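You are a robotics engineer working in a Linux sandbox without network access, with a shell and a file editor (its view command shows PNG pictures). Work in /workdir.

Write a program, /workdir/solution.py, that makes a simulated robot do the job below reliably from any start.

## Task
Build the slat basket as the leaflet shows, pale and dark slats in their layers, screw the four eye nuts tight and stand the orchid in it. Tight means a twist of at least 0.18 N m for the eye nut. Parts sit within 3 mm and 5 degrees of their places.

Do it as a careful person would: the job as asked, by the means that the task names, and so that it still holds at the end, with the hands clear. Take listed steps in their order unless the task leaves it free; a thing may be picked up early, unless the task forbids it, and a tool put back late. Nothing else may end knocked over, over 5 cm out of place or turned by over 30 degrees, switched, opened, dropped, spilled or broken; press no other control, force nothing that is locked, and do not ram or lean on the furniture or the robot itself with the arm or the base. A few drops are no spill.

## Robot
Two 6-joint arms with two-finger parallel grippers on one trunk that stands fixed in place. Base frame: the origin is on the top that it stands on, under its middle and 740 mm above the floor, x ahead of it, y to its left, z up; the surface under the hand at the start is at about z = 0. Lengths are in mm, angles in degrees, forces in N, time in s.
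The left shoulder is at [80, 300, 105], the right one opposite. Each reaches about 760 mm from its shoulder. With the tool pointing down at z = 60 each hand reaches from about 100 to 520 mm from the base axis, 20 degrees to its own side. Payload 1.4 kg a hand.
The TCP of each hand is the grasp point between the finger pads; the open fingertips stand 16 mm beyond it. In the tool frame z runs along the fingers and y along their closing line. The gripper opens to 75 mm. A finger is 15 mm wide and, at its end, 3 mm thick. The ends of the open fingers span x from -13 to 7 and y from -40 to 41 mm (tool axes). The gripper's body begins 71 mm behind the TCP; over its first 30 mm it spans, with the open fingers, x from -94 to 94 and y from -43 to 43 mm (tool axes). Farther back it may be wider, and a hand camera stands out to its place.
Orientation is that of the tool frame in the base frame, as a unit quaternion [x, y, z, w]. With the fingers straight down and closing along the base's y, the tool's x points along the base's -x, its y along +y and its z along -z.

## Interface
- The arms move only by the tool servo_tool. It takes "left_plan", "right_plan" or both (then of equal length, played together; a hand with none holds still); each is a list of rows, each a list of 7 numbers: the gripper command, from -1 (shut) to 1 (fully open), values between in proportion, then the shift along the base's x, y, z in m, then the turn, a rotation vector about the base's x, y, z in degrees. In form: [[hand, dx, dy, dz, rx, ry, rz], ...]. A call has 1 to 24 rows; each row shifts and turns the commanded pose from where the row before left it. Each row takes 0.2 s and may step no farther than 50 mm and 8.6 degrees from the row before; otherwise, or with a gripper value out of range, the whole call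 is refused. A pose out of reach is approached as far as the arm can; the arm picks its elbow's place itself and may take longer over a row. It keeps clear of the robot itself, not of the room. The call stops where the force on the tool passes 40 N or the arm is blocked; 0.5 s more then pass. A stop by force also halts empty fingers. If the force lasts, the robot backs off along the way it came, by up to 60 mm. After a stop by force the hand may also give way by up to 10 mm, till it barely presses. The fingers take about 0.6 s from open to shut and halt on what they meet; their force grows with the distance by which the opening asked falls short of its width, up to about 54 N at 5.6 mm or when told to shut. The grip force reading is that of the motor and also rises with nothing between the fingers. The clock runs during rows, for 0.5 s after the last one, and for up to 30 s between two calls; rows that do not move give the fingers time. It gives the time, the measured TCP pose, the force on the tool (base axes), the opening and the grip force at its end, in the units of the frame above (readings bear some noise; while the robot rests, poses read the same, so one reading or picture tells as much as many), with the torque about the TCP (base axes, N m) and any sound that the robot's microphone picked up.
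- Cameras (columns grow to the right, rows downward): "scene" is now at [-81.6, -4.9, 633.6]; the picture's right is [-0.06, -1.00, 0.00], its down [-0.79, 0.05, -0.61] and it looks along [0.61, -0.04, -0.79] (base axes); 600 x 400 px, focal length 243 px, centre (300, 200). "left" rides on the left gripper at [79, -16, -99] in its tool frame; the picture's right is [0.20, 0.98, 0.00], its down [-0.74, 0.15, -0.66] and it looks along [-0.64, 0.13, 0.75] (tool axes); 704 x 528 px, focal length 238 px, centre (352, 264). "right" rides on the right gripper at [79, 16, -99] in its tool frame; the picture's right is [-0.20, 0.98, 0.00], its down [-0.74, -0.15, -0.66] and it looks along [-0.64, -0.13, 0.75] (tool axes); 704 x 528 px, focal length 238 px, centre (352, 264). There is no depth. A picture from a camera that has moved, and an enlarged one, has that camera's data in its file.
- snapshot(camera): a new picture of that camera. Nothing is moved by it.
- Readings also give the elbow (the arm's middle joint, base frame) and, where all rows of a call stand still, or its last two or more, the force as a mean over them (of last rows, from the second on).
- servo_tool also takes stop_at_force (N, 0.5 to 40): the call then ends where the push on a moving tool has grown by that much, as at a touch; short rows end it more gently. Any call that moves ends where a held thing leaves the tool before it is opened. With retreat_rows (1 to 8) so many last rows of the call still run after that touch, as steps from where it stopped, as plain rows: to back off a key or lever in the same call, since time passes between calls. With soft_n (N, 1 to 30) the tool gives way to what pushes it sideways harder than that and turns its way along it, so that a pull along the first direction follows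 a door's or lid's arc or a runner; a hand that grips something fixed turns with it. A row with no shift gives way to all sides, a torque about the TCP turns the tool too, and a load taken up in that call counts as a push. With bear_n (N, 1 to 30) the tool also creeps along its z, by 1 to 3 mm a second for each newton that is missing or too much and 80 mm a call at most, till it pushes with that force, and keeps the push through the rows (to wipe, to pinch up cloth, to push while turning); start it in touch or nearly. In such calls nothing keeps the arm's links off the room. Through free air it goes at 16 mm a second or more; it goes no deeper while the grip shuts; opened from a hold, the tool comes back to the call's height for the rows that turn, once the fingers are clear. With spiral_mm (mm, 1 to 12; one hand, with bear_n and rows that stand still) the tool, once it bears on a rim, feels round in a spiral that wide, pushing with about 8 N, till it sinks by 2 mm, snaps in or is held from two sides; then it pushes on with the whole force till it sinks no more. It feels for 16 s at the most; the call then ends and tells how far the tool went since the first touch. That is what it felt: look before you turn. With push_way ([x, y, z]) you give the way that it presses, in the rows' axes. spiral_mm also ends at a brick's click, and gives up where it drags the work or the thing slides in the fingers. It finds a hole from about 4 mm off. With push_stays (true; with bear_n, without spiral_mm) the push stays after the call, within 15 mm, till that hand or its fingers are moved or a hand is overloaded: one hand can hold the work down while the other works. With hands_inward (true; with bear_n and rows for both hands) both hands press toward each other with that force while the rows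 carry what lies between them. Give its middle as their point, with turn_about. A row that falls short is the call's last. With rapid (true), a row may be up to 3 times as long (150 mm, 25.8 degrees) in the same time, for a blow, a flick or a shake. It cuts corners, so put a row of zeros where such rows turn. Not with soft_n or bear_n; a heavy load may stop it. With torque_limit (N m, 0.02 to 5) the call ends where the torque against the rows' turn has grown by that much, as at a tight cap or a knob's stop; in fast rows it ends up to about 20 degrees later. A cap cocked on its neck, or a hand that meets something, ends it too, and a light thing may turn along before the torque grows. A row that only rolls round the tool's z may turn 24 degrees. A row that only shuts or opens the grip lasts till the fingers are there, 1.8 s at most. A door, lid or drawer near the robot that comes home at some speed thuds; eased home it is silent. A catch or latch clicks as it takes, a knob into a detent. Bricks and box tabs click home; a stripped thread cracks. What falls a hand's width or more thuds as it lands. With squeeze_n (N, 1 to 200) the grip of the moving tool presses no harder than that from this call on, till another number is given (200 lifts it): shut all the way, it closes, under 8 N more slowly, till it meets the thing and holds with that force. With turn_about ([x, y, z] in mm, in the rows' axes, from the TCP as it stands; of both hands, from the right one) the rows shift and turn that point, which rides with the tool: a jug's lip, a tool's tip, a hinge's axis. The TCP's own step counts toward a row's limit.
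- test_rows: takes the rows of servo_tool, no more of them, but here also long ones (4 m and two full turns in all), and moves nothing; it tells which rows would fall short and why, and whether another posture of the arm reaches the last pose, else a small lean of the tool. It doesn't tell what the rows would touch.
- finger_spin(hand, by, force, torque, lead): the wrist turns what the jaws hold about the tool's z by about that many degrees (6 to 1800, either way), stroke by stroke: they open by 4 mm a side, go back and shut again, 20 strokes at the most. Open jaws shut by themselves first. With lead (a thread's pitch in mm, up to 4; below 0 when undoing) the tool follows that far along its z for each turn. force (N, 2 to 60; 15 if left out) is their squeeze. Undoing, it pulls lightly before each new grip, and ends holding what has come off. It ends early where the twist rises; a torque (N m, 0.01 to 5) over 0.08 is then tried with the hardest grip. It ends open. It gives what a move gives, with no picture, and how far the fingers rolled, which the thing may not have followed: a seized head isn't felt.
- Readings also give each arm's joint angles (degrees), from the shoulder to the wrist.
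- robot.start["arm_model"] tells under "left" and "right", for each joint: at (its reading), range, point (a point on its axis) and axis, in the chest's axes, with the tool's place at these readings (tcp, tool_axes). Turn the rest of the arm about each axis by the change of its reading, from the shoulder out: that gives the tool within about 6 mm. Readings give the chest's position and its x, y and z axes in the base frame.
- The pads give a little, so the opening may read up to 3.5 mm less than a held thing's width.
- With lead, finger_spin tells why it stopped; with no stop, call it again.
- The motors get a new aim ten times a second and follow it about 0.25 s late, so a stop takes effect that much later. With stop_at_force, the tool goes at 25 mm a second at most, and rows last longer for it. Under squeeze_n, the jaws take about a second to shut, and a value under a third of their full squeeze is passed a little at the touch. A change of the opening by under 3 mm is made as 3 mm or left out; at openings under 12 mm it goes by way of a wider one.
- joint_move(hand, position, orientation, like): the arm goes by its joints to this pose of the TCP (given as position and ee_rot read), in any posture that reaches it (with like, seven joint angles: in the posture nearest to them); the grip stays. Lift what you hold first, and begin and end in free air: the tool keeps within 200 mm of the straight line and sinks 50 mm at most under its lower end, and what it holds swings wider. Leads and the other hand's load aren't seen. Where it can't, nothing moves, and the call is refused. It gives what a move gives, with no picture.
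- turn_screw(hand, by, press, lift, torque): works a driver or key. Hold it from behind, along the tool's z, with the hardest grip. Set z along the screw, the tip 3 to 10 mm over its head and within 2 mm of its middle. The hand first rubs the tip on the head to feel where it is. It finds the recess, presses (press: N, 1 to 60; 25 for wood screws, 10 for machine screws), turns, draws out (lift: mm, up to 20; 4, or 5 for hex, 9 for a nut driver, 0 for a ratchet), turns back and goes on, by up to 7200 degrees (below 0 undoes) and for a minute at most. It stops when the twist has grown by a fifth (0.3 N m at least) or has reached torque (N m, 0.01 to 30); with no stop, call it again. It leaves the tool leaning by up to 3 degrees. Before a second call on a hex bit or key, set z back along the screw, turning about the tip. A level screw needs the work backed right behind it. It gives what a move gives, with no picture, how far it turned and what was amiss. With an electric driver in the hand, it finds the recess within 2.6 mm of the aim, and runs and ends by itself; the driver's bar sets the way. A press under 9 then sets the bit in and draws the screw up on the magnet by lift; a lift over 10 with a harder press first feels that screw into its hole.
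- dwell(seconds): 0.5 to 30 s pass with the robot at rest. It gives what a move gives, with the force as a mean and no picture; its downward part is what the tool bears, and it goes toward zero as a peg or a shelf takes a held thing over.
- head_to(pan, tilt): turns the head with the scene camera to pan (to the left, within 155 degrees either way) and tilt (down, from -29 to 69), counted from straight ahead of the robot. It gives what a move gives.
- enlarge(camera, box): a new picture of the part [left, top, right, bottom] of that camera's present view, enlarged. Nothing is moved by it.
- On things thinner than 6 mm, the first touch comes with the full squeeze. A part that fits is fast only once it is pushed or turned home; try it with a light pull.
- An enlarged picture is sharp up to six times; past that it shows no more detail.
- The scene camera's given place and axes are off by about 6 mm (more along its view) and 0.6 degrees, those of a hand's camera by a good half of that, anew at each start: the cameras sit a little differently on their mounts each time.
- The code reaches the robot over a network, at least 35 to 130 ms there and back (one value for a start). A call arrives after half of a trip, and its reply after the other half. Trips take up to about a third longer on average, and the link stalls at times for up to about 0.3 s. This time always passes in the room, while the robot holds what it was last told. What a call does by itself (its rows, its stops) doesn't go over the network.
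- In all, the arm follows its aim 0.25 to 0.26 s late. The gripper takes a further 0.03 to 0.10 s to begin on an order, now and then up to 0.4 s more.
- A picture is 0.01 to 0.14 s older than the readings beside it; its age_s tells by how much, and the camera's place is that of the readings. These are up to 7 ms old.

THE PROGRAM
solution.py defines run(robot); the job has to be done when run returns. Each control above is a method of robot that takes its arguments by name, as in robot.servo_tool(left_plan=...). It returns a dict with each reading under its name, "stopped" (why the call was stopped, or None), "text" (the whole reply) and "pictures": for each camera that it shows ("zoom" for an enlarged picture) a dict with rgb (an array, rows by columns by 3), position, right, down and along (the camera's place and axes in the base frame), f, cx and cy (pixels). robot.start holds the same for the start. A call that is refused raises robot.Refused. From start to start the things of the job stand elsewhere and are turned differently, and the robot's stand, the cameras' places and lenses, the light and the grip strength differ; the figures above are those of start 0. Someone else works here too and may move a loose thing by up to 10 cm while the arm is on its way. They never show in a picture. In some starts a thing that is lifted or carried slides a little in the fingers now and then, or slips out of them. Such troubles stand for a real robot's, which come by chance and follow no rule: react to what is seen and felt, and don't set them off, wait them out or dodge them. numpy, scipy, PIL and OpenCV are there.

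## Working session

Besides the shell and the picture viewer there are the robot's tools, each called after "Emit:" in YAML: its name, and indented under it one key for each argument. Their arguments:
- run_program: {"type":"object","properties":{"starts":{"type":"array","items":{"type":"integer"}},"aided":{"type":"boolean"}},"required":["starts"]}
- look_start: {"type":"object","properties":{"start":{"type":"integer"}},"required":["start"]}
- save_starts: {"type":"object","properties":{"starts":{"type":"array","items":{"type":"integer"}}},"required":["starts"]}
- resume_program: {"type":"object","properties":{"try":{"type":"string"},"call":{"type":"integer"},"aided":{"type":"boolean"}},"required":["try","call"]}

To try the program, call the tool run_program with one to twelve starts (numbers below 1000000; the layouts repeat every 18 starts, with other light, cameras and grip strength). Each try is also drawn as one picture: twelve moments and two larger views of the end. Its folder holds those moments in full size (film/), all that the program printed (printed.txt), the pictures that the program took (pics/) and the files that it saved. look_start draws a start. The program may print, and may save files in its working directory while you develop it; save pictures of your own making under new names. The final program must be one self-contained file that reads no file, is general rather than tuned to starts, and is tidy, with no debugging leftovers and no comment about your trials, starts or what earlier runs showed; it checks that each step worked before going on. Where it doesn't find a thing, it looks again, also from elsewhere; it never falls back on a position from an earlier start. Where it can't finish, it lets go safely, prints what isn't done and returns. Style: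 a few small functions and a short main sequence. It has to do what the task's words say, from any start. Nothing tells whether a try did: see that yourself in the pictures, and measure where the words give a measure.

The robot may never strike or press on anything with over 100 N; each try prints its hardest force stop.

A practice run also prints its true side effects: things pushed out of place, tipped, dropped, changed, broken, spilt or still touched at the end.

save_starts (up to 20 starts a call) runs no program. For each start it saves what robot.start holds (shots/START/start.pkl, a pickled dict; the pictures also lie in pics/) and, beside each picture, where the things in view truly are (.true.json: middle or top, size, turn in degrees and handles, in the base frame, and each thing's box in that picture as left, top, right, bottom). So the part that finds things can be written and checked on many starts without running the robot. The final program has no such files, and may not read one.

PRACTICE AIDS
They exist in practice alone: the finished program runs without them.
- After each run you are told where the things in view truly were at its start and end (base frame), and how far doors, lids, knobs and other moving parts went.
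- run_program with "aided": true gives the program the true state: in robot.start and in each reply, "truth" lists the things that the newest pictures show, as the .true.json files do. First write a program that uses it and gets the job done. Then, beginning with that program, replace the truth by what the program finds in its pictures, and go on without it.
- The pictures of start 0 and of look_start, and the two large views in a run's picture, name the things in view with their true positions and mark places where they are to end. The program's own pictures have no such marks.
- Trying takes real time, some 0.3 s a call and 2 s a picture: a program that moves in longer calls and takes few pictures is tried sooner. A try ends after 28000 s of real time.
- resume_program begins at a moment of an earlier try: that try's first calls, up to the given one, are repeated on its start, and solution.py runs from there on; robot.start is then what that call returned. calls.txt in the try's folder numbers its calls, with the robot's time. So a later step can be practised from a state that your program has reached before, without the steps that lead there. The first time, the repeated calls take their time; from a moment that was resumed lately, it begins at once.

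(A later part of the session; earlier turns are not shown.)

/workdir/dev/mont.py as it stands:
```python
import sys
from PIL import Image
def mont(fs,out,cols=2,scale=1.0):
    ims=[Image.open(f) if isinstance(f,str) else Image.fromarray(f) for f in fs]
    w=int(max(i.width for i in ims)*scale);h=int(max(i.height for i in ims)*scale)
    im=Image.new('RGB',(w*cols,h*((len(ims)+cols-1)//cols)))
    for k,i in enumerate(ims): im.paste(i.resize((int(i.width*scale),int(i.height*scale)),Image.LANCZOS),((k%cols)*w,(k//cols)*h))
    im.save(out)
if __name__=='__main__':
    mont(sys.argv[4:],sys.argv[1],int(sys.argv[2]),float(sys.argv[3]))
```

```bash
cd /workdir/runs/016_start0; grep -v arrive say.txt | cut -d']' -f2- | cut -c1-130; cd pics; python3 /workdir/dev/mont.py /tmp/m.png 4 0.55 $(ls *right.png | tail -10)
```

```text
 try 0 2
    down 133.8 [-0.26  0.52  0.73] [-0.18 -0.29  0.02] [-0.1  0.1  1.9] [ 0.   -0.04 -0.06]
    down 129.8 [-0.54 -0.7  -1.43] [0.07 0.04 0.1 ] [-0.3  0.7  0.7] [-0.06  0.01 -0.01]
    down 125.8 [-0.12 -0.53 -1.43] [0.07 0.05 0.1 ] [0.  0.1 0.2] [-0.06  0.   -0.03]
  held 0.5 56 [-0.17 -0.   -0.01 -0.03  0.33  0.06]
 try 0 -2
    down 133.8 [-0.07  0.63  0.68] [-0.15  0.15  0.19] [1.  0.5 0.5] [-0.03  0.04 -0.06]
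    down 129.8 [0.13 1.2  1.59] [-0.39  0.15  0.12] [ 0.4  0.7 -0.2] [-0.02  0.04 -0.02]
    down 125.8 [0.15 0.87 0.4 ] [-0.37  0.26  0.24] [0.  0.5 0.5] [-0.03  0.04 -0.04]
  held 0.5 56 [ 0.24  0.02 -0.14  0.09 -0.16  0.13]
 try 2 0
    down 133.8 [0.74 0.3  2.3 ] [-0.18 -0.12 -0.04] [0.  0.2 0.6] [-0.04  0.04 -0.04]
    down 129.8 [0.64 0.47 5.38] [-0.18 -0.23 -0.04] [1.7 0.3 4.8] [-0.03  0.16  0.01]
    down 125.8 [ 0.72 -0.02  9.04] [-0.51 -0.58  0.13] [1.3 0.5 5.7] [-0.05  0.2   0.  ]
  held 0.48 56 [ 0.08 -0.02  0.18 -0.05  0.75  0.1 ]
 try -2 0
    down 133.8 [-0.1  -0.89 -0.49] [ 0.19 -0.07 -0.12] [ 1.1  1.  -0.2] [-0.05  0.03 -0.01]
    down 129.8 [ 0.79 -0.59  2.11] [-0.15 -0.07 -0.05] [1.3 1.5 0.2] [-0.03  0.   -0.02]
    down 125.8 [ 0.81 -0.53  1.71] [-0.15 -0.06 -0.05] [0.6 0.5 1. ] [ 0.01  0.   -0.03]
  held 0.48 56 [-0.06  0.02 -0.15 -0.06  0.26 -0.03]
 try 0 3.5
    down 133.8 [-0.61 -0.71  1.9 ] [-0.1  -0.04 -0.17] [0.8 1.6 2.2] [0.   0.09 0.01]
    down 129.8 [-0.71 -0.83  5.87] [-0.08 -0.27 -0.06] [ 0.3 -0.4  3.2] [0.02 0.2  0.01]
    down 125.8 [-0.63 -1.05  8.98] [-0.43 -0.95 -0.01] [-0.1 -0.6  4.9] [0.01 0.23 0.01]
  held 0.48 56 [ 0.13 -0.    0.04 -0.02  0.83  0.19]
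 try 0 -3.5
    down 133.8 [-0.18  0.21  1.93] [ 0.05 -0.03  0.29] [-0.7 -0.8  0.3] [-0.04 -0.01  0.  ]
    down 129.8 [1.01 0.2  5.41] [-0.07 -0.16  0.31] [0.4 1.5 3.2] [-0.06  0.17 -0.02]
    down 125.8 [0.69 0.58 8.9 ] [-0.76 -1.07  0.43] [0.1 0.8 5.6] [-0.03  0.22 -0.04]
  held 0.47 57 [-0.51  0.03  0.39  0.2   1.3  -0.28]
 try 3.5 0
    down 133.8 [ 0.7  -0.09  2.  ] [-0.17 -0.25  0.02] [1.2 0.5 1.8] [-0.05  0.21  0.  ]
    down 129.8 [ 0.79 -0.31  5.24] [-0.29 -0.6   0.03] [0.1 0.1 4.5] [-0.05  0.18 -0.02]
    down 125.8 [ 0.58 -0.13  8.75] [-0.61 -1.29  0.2 ] [ 0.2 -0.7  6.1] [-0.02  0.19  0.05]
  held 0.45 56 [-0.19  0.02 -0.01 -0.12  1.89  0.03]
 try -3.5 0
    down 133.8 [-0.27  0.33  2.24] [-0.31  0.01 -0.05] [0.8 0.9 1.5] [-0.01  0.05 -0.04]
    down 129.8 [-0.38  0.3   5.97] [-0.46 -0.48 -0.15] [0.7 1.1 3.2] [-0.03  0.24 -0.02]
    down 125.8 [-0.08  0.77  8.85] [-0.57 -0.59 -0.13] [0.  0.2 7.7] [-0.03  0.21  0.01]
  held 0.44 55 [0.15 0.01 0.07 0.08 0.81 0.13]
 try 0 5.5
    down 133.8 [-0.01 -0.11  2.25] [-0.3  -0.11 -0.08] [0.6 1.  2.7] [-0.08  0.22 -0.04]
    down 129.8 [ 0.18 -0.33  5.71] [-0.44 -0.36 -0.17] [1.2 0.7 5.1] [-0.06  0.24  0.01]
    down 125.8 [ 0.28 -0.14  9.44] [-0.74 -0.94  0.13] [-0.2 -0.3  4.9] [-0.08  0.29  0.01]
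  held 0.38 55 [ 0.22 -0.02  0.23 -0.1   0.91  0.06]
 try 6 0
    down 133.8 [ 1.49 -0.61  1.66] [ 0.02 -0.26 -0.03] [0.9 0.2 1.4] [-0.05  0.06 -0.03]
    down 129.8 [2.4  0.25 5.06] [-0.19 -0.95  0.12] [-0.6  0.7  3.4] [ 0.01 -0.05  0.  ]
    down 125.8 [2.38 0.34 8.84] [-0.33 -1.06  0.03] [1.5 0.8 5. ] [-0.02  0.18  0.03]
  held 0.38 55 [-0.14  0.    0.37  0.    1.3  -0.09]
```

View /tmp/m.png

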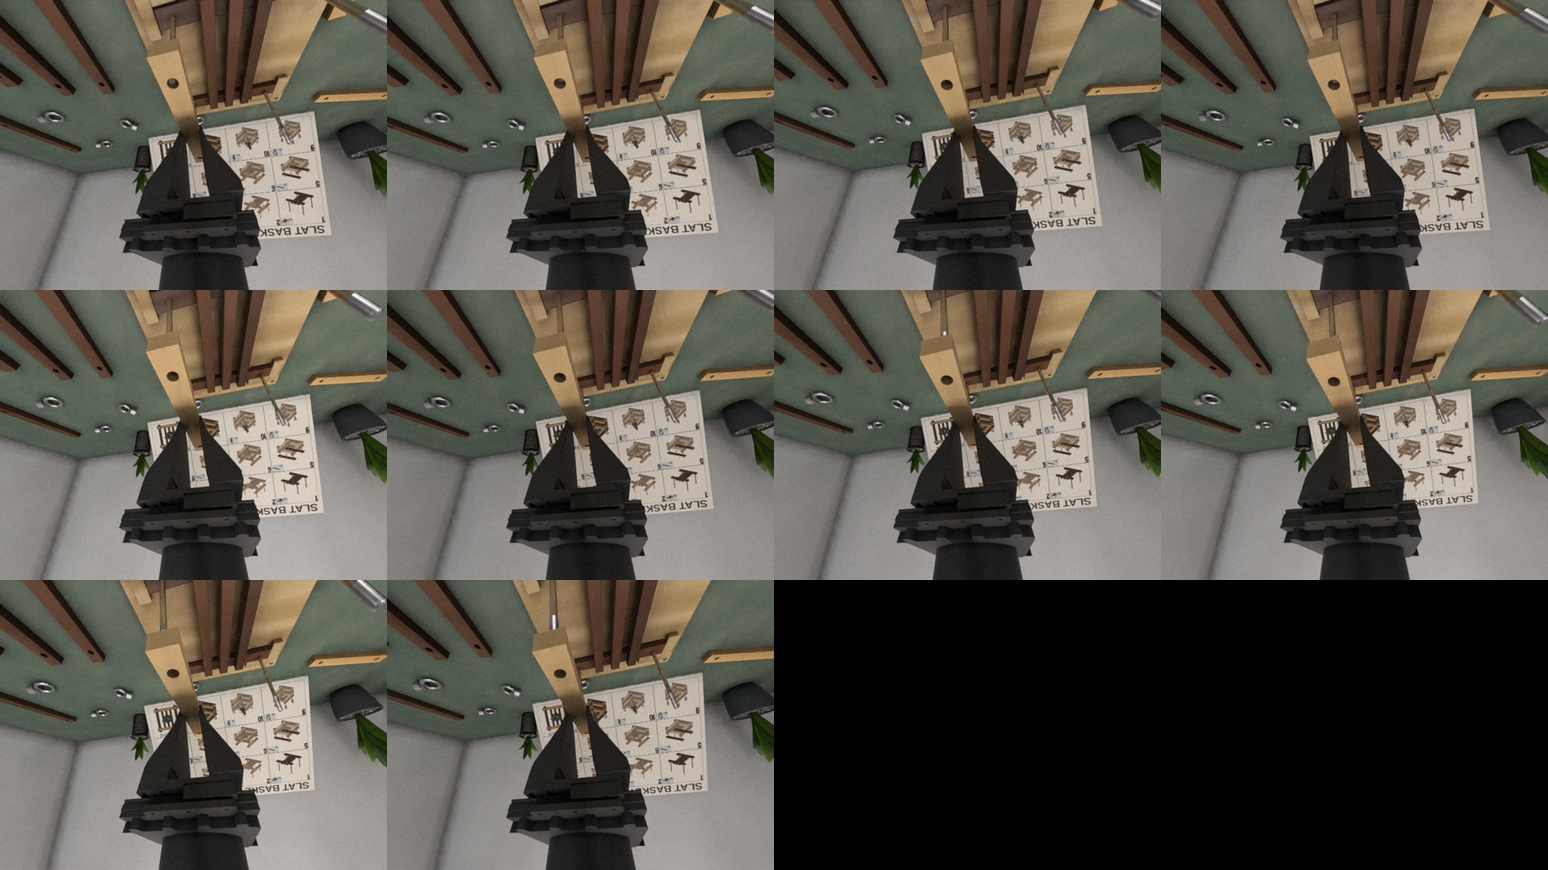

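```bash
cd /workdir/dev; wc -l src/*.py; cat src/10_geometry.py src/20_vision.py
```

```text
  205 src/10_geometry.py
  239 src/20_vision.py
  136 src/30_things.py
  250 src/40_arm.py
  196 src/50_site.py
  135 src/60_survey.py
  223 src/70_handling.py
   16 src/80_basket.py
 1400 total
"""Builds the slat basket, screws its eye nuts tight and stands the orchid in it.

Lengths are in mm. Poses are 4 x 4 matrices, in the base frame unless told otherwise.
"""
import itertools

import cv2
import numpy as np
from scipy.spatial.transform import Rotation as Rot


class Mishap(Exception):
    """A step that did not work."""


# ---------------------------------------------------------------- geometry

AXES, DEG = np.eye(3), np.pi / 180


def rx(a):
    c, s = np.cos(a), np.sin(a)
    return np.array([[1, 0, 0], [0, c, -s], [0, s, c]])


def ry(a):
    c, s = np.cos(a), np.sin(a)
    return np.array([[c, 0, s], [0, 1, 0], [-s, 0, c]])


def rz(a):
    c, s = np.cos(a), np.sin(a)
    return np.array([[c, -s, 0], [s, c, 0], [0, 0, 1]])


def pose(R=AXES, p=(0, 0, 0)):
    T = np.eye(4)
    T[:3, :3], T[:3, 3] = R, p
    return T


def shift(x=0.0, y=0.0, z=0.0):
    return pose(p=(x, y, z))


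def level(x, y, z, yaw):
    return pose(rz(yaw), (x, y, z))


def inv(T):
    return pose(T[:3, :3].T, -T[:3, :3].T @ T[:3, 3])


def apply(T, P):
    return np.asarray(P, float) @ T[:3, :3].T + T[:3, 3]


def nudge(d):
    """The pose of a shift d[:3] and a rotation vector d[3:]."""
    return pose(Rot.from_rotvec(d[3:]).as_matrix(), d[:3])


def twist(T):
    return np.r_[T[:3, 3], Rot.from_matrix(T[:3, :3]).as_rotvec()]


def heading(T):
    return np.arctan2(T[1, 0], T[0, 0])


def apart(A, B):
    return np.linalg.norm(A[:3, 3] - B[:3, 3])


def turned(A, B):
    return np.linalg.norm(twist(inv(A) @ B)[3:])


def between(A, B, share):
    """The pose at this share of the straight way from A to B."""
    return A @ nudge(share * twist(inv(A) @ B))


def unit(v):
    return v / (np.linalg.norm(v, axis=-1, keepdims=True) + 1e-9)


def grid(*ranges):
    return np.array(list(itertools.product(*ranges)), float)


def circle(radius, z=0.0, count=24):
    a = np.arange(count) * 2 * np.pi / count
    return np.c_[radius * np.cos(a), radius * np.sin(a), np.full(count, z)]


def corners(box):
    """The corners of a box given as middle and half size."""
    return box[:3] + box[3:6] * grid(*3 * [(-1, 1)])


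def spread(mm, degrees):
    """The information of a pose that is known this well along and about each axis."""
    return np.diag(np.r_[np.ones(3) * mm, np.ones(3) * degrees * DEG] ** -2.0)


# ---------------------------------------------------------------- the arms' build

SIDE = {"left": 1.0, "right": -1.0}
FOOT = {hand: np.array([60.0, 300.0 * side, 105.0]) for hand, side in SIDE.items()}
UPPER, FORE, WRIST, HAND, CRANK, FORE_BEND = 264.0, 252.3, 74.0, 166.3, 44.0, 13.76 * DEG
LOW = np.array([-148.0, -88.0, 2.0, -88.0, 2.0, -118.0]) * DEG
HIGH = np.array([173.0, 118.0, 175.0, 88.0, 178.0, 118.0]) * DEG
OPEN, TIP = 75.0, 16.0
FINGER = np.array([[16, -4, 6.5, 3], [6, -12.5, 7, 5], [-12, -25, 7.5, 11], [-39, -45, 8, 22], [-58, -85, 8, 27],
                   [-70, -85, 8, 23]])  # cuts through a finger: z, least x, most x, thickness
PALM = np.array([[-37, 0, -82, 57, 43, 19], [-44, 0, -115, 33, 33, 14]], float)


def chain(hand, q):
    """The places and axes of the six joints, and the tool's pose, at the joint angles q."""
    s, R = SIDE[hand], rz(-SIDE[hand] * q[0])
    shoulder = FOOT[hand] + 20.0 * R[:, 0]
    elbow = shoulder + UPPER * (R @ ry(q[1]))[:, 2]
    wrist = elbow + FORE * (R @ ry(q[1] + q[2] - FORE_BEND))[:, 2]
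    W = R @ ry(q[1] + q[2] + q[3])
    H = W @ rx(-s * (q[4] - np.pi / 2)) @ rz(-s * q[5])
    knuckle = wrist + WRIST * W[:, 2]
    places = np.array([FOOT[hand], shoulder, elbow, wrist, knuckle, knuckle])
    axes = np.array([-s * AXES[2], R[:, 1], R[:, 1], R[:, 1], -s * W[:, 0], -s * H[:, 2]])
    return places, axes, pose(H, knuckle + H @ [CRANK, 0, HAND])


def fk(hand, q):
    return chain(hand, q)[2]


def ik(hand, T):
    """The joint angles for a tool pose; beyond the links' length the elbow comes out straight."""
    s = SIDE[hand]
    knuckle = T[:3, 3] - T[:3, :3] @ [CRANK, 0, HAND] - FOOT[hand]
    azimuth = np.arctan2(knuckle[1], knuckle[0])
    R = rz(-azimuth) @ T[:3, :3]
    pitch = np.arctan2(R[0, 2], R[2, 2]) % (2 * np.pi)
    r, z = np.hypot(*knuckle[:2]) - 20.0 - WRIST * np.sin(pitch), knuckle[2] - WRIST * np.cos(pitch)
    bend = np.arccos(np.clip((r * r + z * z - UPPER ** 2 - FORE ** 2) / (2 * UPPER * FORE), -1, 1))
    lift = np.arctan2(r, z) - np.arctan2(FORE * np.sin(bend), UPPER + FORE * np.cos(bend))
    return np.array([-s * azimuth, lift, bend + FORE_BEND, pitch - lift - bend - FORE_BEND,
                     np.pi / 2 + s * np.arcsin(np.clip(R[1, 2], -1, 1)), -s * np.arctan2(R[1, 0], R[1, 1])])


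def leeway(q):
    """Degrees left to the nearest joint limit or to a nearly straight elbow."""
    return min((q - LOW).min(), (HIGH - q).min(), q[2] - FORE_BEND - 0.25) / DEG


def weight_torques(hand, q):
    """What the links' weight puts on each joint, in N m."""
    places, axes, T = chain(hand, q)
    middles = np.array([places[1:3].mean(0), places[2:4].mean(0), places[3], places[4], apply(T, [-35, 0, -95])])
    borne = np.array([1.4, 1.0, 0.4, 0.4, 0.7]) * (np.arange(6)[:, None] <= [1, 2, 2, 3, 5])
    lever = borne @ middles - borne.sum(1, keepdims=True) * places
    return -9.81e-3 * (axes[:, 0] * lever[:, 1] - axes[:, 1] * lever[:, 0])


def pointing(yaw, tilt, lean=0.0):
    """The tool's axes with the fingers tilted from straight down toward this yaw (degrees)."""
    return rz(yaw * DEG) @ ry((180 - tilt) * DEG) @ rx(lean * DEG)


def finger_cut(z, count):
    """Points round the cut at z through the finger on the +y side, with shut jaws."""
    least, most, thick = (np.interp(-z, -FINGER[:, 0], FINGER[:, k]) for k in (1, 2, 3))
    return grid(np.linspace(least, most, count), (0, thick), [z])


def both_fingers(points, opening):
    one = points + np.eye(points.shape[1])[1] * opening / 2
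    return one, one * (1 - 2 * np.eye(points.shape[1])[1])


def hand_hulls(opening):
    """The gripper as convex parts in the tool's frame."""
    parts = [np.r_[finger_cut(a, 2), finger_cut(b, 2)] for a, b in zip(FINGER[:, 0], FINGER[1:, 0])]
    return [f for part in parts for f in both_fingers(part, opening)] + [corners(box) for box in PALM]


def balls(points, radius):
    return np.c_[points, np.full(len(points), radius)]


FINGER_BALLS = balls(np.concatenate([finger_cut(z, 3 + int(16 - z) // 9) for z in (16, 12, 7, 1, *range(-6, -71, -8))]), 0)
PALM_BALLS = np.r_[balls(grid(np.linspace(-86, 6, 8), np.linspace(-35, 35, 6), (-79, -93)), 9),
                   balls(grid([-44], [0], (-115, -140, -165)), 36)]


def hand_balls(hand, opening):
    """The gripper, its camera and the camera's boom as balls in the tool's frame."""
    lens = [79, -16 * SIDE[hand], -101]
    return np.r_[(*both_fingers(FINGER_BALLS, opening), PALM_BALLS, balls(np.linspace([-14, 0, -125], lens, 12), 8),
                  balls([lens], 17))]


def link_balls(places):
    return balls(np.concatenate([np.linspace(a, b, 6) for a, b in zip(places[1:4], places[2:5])]), 48)


# ---------------------------------------------------------------- pictures

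TABLE, PALE, DARK, GREY, LEAF, BLACK, ANY = range(7)
HUES = np.array([[0.0, 0.0], [0.29, 0.22], [0.45, 0.15], [0.11, -0.12], [-0.2, 0.6]], np.float32)


def chroma(rgb, blur=0.8):
    light = np.log(cv2.GaussianBlur(rgb.astype(np.float32), (0, 0), blur) + 4)
    return light[..., :2] - light[..., 1:]


def table_hue(rgb):
    """The hue of the table, which is the greenest large thing under a hand."""
    hue = chroma(rgb, 1.5)[:220].reshape(-1, 2)
    return np.median(hue[hue[:, 0] < np.percentile(hue[:, 0], 30) + 0.04], axis=0)


def given_pose(picture):
    axes = Rot.from_matrix(np.array([picture["right"], picture["down"], picture["along"]]).T)
    return pose(axes.as_matrix(), picture["position"])


def pixels(image, uv):
    flat = uv.reshape(-1, uv.shape[-2], 2).astype(np.float32)
    out = cv2.remap(image, flat[..., 0], flat[..., 1], cv2.INTER_LINEAR, borderMode=cv2.BORDER_REPLICATE)
    return out.reshape(uv.shape[:-1] + image.shape[2:])


class Lens:
    """A camera at its pose, and the parts of its picture that are hidden."""

    def __init__(self, picture, camera):
        self.f, self.centre = picture["f"], np.array([picture["cx"], picture["cy"]]) - 0.5
        self.pose, self.hidden = camera, np.zeros(picture["rgb"].shape[:2], np.uint8)

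    def project(self, P):
        return self.f * P[..., :2] / np.maximum(P[..., 2:], 1.0) + self.centre

    def spots(self, P):
        """Where points of the base frame lie in the picture."""
        return self.project(apply(inv(self.pose), P))

    def rays(self, uv):
        return np.concatenate([(uv - self.centre) / self.f, np.ones_like(uv[..., :1])], -1)

    def ground(self, uv, z):
        """Where the rays of these pixels come down to the height z."""
        rays = self.rays(np.asarray(uv, float)) @ self.pose[:3, :3].T
        return self.pose[:3, 3] + rays * (z - self.pose[2, 3]) / np.minimum(rays[..., 2:], -1e-3)

    def shows(self, uv, border=3):
        h, w = self.hidden.shape
        u, v = np.moveaxis(np.round(np.clip(uv, -1, 9999)).astype(int), -1, 0)
        inside = (u >= border) & (v >= border) & (u < w - border) & (v < h - border)
        return inside & (self.hidden[v.clip(0, h - 1), u.clip(0, w - 1)] == 0)

    def hide(self, points, margin=1.0):
        """Leave out what the hull of these points covers, widened by a margin (mm)."""
        P = apply(inv(self.pose), points)
        P = P[P[:, 2] > 5]
        if len(P) > 2:
            hull = cv2.convexHull(np.clip(self.project(P), -9999, 9999).astype(np.int32))
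            cv2.fillConvexPoly(self.hidden, hull, 1)
            cv2.polylines(self.hidden, [hull], True, 1, int(min(2 * margin * self.f / P[:, 2].mean(), 200)) + 3)


class View(Lens):
    """A picture, with each pixel's likeness to the table, the two woods, grey things, leaves and black mesh."""

    def __init__(self, picture, camera, tint):
        super().__init__(picture, camera)
        self.rgb = picture["rgb"].astype(np.float32)
        hue = chroma(self.rgb) - tint
        far = np.stack([((hue[..., 0] - a) / 0.06) ** 2 + ((hue[..., 1] - b) / 0.09) ** 2 for a, b in HUES])
        like = np.exp(-0.5 * np.minimum(far - far.min(0), 40)).astype(np.float32)
        like, light = like / like.sum(0), self.rgb.mean(-1)
        table = np.median(np.append(light[like[TABLE] > 0.7], 90))
        mesh = cv2.GaussianBlur(cv2.morphologyEx(light, cv2.MORPH_OPEN, np.ones((5, 5))), (0, 0), 0.8) / table
        red = np.clip((self.rgb[..., 0] - self.rgb[..., 1]) / table / 0.08 - 0.5, 0, 1)
        self.like = np.dstack([*like, np.clip((0.62 - mesh) / 0.17, 0, 1) * (1 - red)]).astype(np.float32)

    def lens(self):
        """The view without its picture, which takes much room."""
        lens = Lens({"f": self.f, "cx": 0, "cy": 0, "rgb": self.rgb}, self.pose)
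        lens.centre, lens.hidden = self.centre, self.hidden
        return lens

    def tone(self, tone, uv):
        return pixels(self.like[..., tone], uv)


# ---------------------------------------------------------------- outlines
# A rim is a point on a body's outline, the outline's direction there and the way out of the body.

BEVEL = 1.0


def first_hit(boxes, eye, rays):
    """For each ray, the run to the first box (rows: middle, half size, tone) and that box's tone."""
    rays = np.where(np.abs(rays) < 1e-9, 1e-9, rays)[:, None]
    a, b = (boxes[:, :3] - boxes[:, 3:6] - eye) / rays, (boxes[:, :3] + boxes[:, 3:6] - eye) / rays
    near, far = np.minimum(a, b).max(-1), np.maximum(a, b).min(-1)
    near = np.where((near < far) & (far > 0), near, np.inf)
    run = near.min(1)
    return run, np.where(np.isfinite(run), boxes[near.argmin(1), 6], TABLE).astype(int)


def rounded(core, way, hint, radius, eye):
    """The rims where the line of sight grazes a round edge about these core points."""
    out = unit(np.cross(way, core - eye))
    out = out * np.where((out * hint).sum(-1, keepdims=True) < 0, -1, 1)
    return np.stack([core + radius * out, np.broadcast_to(way, core.shape), out], 1)


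def box_rims(box, eye, step, thin):
    """A box's outline, but for the edges behind a face that is seen under a thinner angle than this."""
    middle, half = box[:3], box[3:6] - BEVEL
    beyond = {(axis, sign): sign * (eye[axis] - middle[axis]) - half[axis] for axis in range(3) for sign in (-1, 1)}
    out, far = [np.zeros((0, 3, 3))], np.linalg.norm(eye - middle)
    for (axis, i, j), si, sj in itertools.product(itertools.permutations(range(3)), (-1, 1), (-1, 1)):
        if beyond[i, si] > 0 >= beyond[j, sj] and (j != 2 or 2 * half[j] * beyond[i, si] > thin * far ** 2):
            t = np.linspace(1.5 - half[axis], half[axis] - 1.5, max(3, int(2 * half[axis] / step)))
            corner = si * AXES[i] + sj * AXES[j]
            out.append(rounded(middle + corner * half + t[:, None] * AXES[axis], AXES[axis], corner, BEVEL, eye))
    return np.concatenate(out)


def cone_rims(foot, top, radii, eye, count):
    """The two sides of an upright cylinder or slim cone."""
    core, side = np.linspace(foot, top, count), np.cross(AXES[2], np.subtract(foot, eye))
    return np.concatenate([rounded(core, AXES[2], s * side, np.linspace(*radii, count)[:, None], eye) for s in (-1, 1)])


def end_rims(radius, z, up, eye, count=36):
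    """The round edge of a body's upper (up = 1) or lower (-1) end, where it is part of the outline."""
    out, core = circle(1, 0, count), circle(radius, z, count)
    keep = (((eye - core) * out).sum(1) > 0) != (up * (eye[2] - z) > 0)
    return rounded(core, np.cross(AXES[2], out), out + up * AXES[2], 0, eye)[keep]


def normals(view, X, rims):
    """Rims of a body at X (camera frame): their places, their pixels and their outward ways in the picture."""
    P = apply(X, rims[:, 0])
    uv = view.project(P)
    along, outward = (view.project(P + 0.1 * rims[:, k] @ X[:3, :3].T) - uv for k in (1, 2))
    n = unit(along[:, ::-1] * [1, -1])
    return P, uv, n * np.sign((n * outward).sum(1, keepdims=True))


def outline(view, X, boxes, posts=(), step=4.0):
    """The visible rims of boxes and grey posts at X, with the tones inside and outside of them."""
    eye = inv(X)[:3, 3]
    parts = [(box_rims(box, eye, step, 4.0 / view.f), box[6]) for box in boxes]
    parts += [(cone_rims(foot, top, (radius, radius), eye, 7), GREY) for foot, top, radius in posts]
    rims = np.concatenate([r for r, _ in parts])
    inner = np.concatenate([np.full(len(r), tone, int) for r, tone in parts])
    P, uv, n = normals(view, X, rims)
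    keep = (P[:, 2] > 20) & view.shows(uv) & (first_hit(boxes, eye, rims[:, 0] + 0.6 * rims[:, 2] - eye)[0] > 0.99)
    outer = [first_hit(boxes, eye, view.rays(uv + (s + 0.5 * view.f / P[:, 2:]) * n) @ X[:3, :3])[1] for s in (0.5, 3.0)]
    keep &= (outer[0] == outer[1]) & (outer[0] != inner)
    return rims[keep], inner[keep], outer[0][keep]


def plain_outline(view, X, rims, tone):
    keep = view.shows(view.project(apply(X, rims[:, 0])))
    return rims[keep], np.full(keep.sum(), tone), np.full(keep.sum(), ANY)


def contrast(view, uv, n, inner, outer, offsets):
    """How well each rim's two tones meet at these offsets along its normal, from 0 to 1."""
    def tones(steps):
        return sum(pixels(view.like, uv[:, None] + (offsets + s)[:, None] * n[:, None]) for s in steps) / len(steps)

    within, beyond, rows = tones((-1.2, -2.4)), tones((1.2, 2.4)), np.arange(len(uv))
    other = np.where(outer[:, None] == ANY, 1 - beyond[rows, :, inner], beyond[rows, :, np.minimum(outer, GREY)])
    return within[rows, :, inner] * other


def match(view, uv, n, inner, outer, reach):
    """The offset of the picture's edge from each rim, and a weight for it."""
    offsets, near = np.arange(-reach, reach + 0.01, 0.5), np.arange(-2.5, 2.51, 0.25)
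    good = contrast(view, uv, n, inner, outer, offsets)
    rough = offsets[(good * np.exp(-0.5 * (offsets / reach) ** 2)).argmax(1)]
    line = uv[:, None] + (rough[:, None] + near)[..., None] * n[:, None]
    change = pixels(view.rgb, line + 0.7 * n[:, None]) - pixels(view.rgb, line - 0.7 * n[:, None])
    wood_on_table = ((outer == TABLE) & (inner != GREY))[:, None]
    slope = np.where(wood_on_table, change[..., 1] - change[..., 0], np.linalg.norm(change, axis=-1))
    slope = np.maximum(slope - 0.55 * slope.max(1, keepdims=True), 0) + 1e-9
    offset = rough + (slope * near).sum(1) / slope.sum(1)
    return offset, good.max(1) * (good.max(1) > 0.25) * view.shows(uv + offset[:, None] * n)


class Fit:
    """A body moved from a guess till its edges lie on the picture's.

    prior is the information on the guess in the body's frame. Gives the pose, the information
    that the picture added, the number of rims in view and the share of them that was found."""

    def __init__(self, view, guess, edges, prior, reaches=(8, 4, 2)):
        start = X = inv(view.pose) @ guess
        self.gained, self.share, self.count = np.zeros((6, 6)), 0.0, 0
        for reach in reaches:
            rims, inner, outer = edges(view, X)
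            if len(rims) < 8:
                self.share = 0.0
                break
            _, uv, n = normals(view, X, rims)
            offset, weight = match(view, uv, n, inner, outer, reach)
            for scale in reach * np.array([0.7, 0.4, 0.3, 0.3]):
                P = apply(X, rims[:, 0])
                miss = offset + ((uv - view.project(P)) * n).sum(1)
                g = view.f / P[:, 2:] * np.c_[n, -(n * P[:, :2]).sum(1) / P[:, 2]] @ X[:3, :3]
                J, w = np.c_[g, np.cross(rims[:, 0], g)], weight / (1 + (miss / scale) ** 2) ** 2
                self.gained = J.T @ (w[:, None] * J)
                X = X @ nudge(np.linalg.solve(self.gained + prior, J.T @ (w * miss) - prior @ twist(inv(start) @ X)))
            self.share, self.count = np.mean((weight > 0) & (np.abs(miss) < 0.75 * reach)), len(rims)
        self.seen, self.pose = X, view.pose @ X


def best_fit(view, guesses, edges, prior, reaches=(8, 4, 2)):
    return max((Fit(view, guess, edges, prior, reaches) for guess in guesses), key=lambda fit: fit.share)


def slide(view, guess, edges, reach):
    """Swing a body about the camera by up to reach pixels, to where its outline falls best on the picture."""
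    X = inv(view.pose) @ guess
    rims, inner, outer = edges(view, X)
    if len(rims) < 8:
        return guess
    some = slice(None, None, len(rims) // 250 + 1)
    _, uv, n = normals(view, X, rims[some])
    moves, rows = grid(*2 * [np.arange(-reach, reach + 1, 2.0)]), np.arange(len(uv))
    soft = cv2.GaussianBlur(view.like, (0, 0), 1.5)
    own = pixels(soft, (uv - 3 * n)[:, None] + moves)[rows, :, inner[some]]
    other = pixels(soft, (uv + 3 * n)[:, None] + moves)[rows, :, np.minimum(outer[some], GREY)]
    a, b = unit(view.rays(uv.mean(0) + np.array([[0, 0], moves[(own * other).sum(0).argmax()]])))
    return view.pose @ nudge(np.r_[0, 0, 0, np.cross(a, b)]) @ X
```

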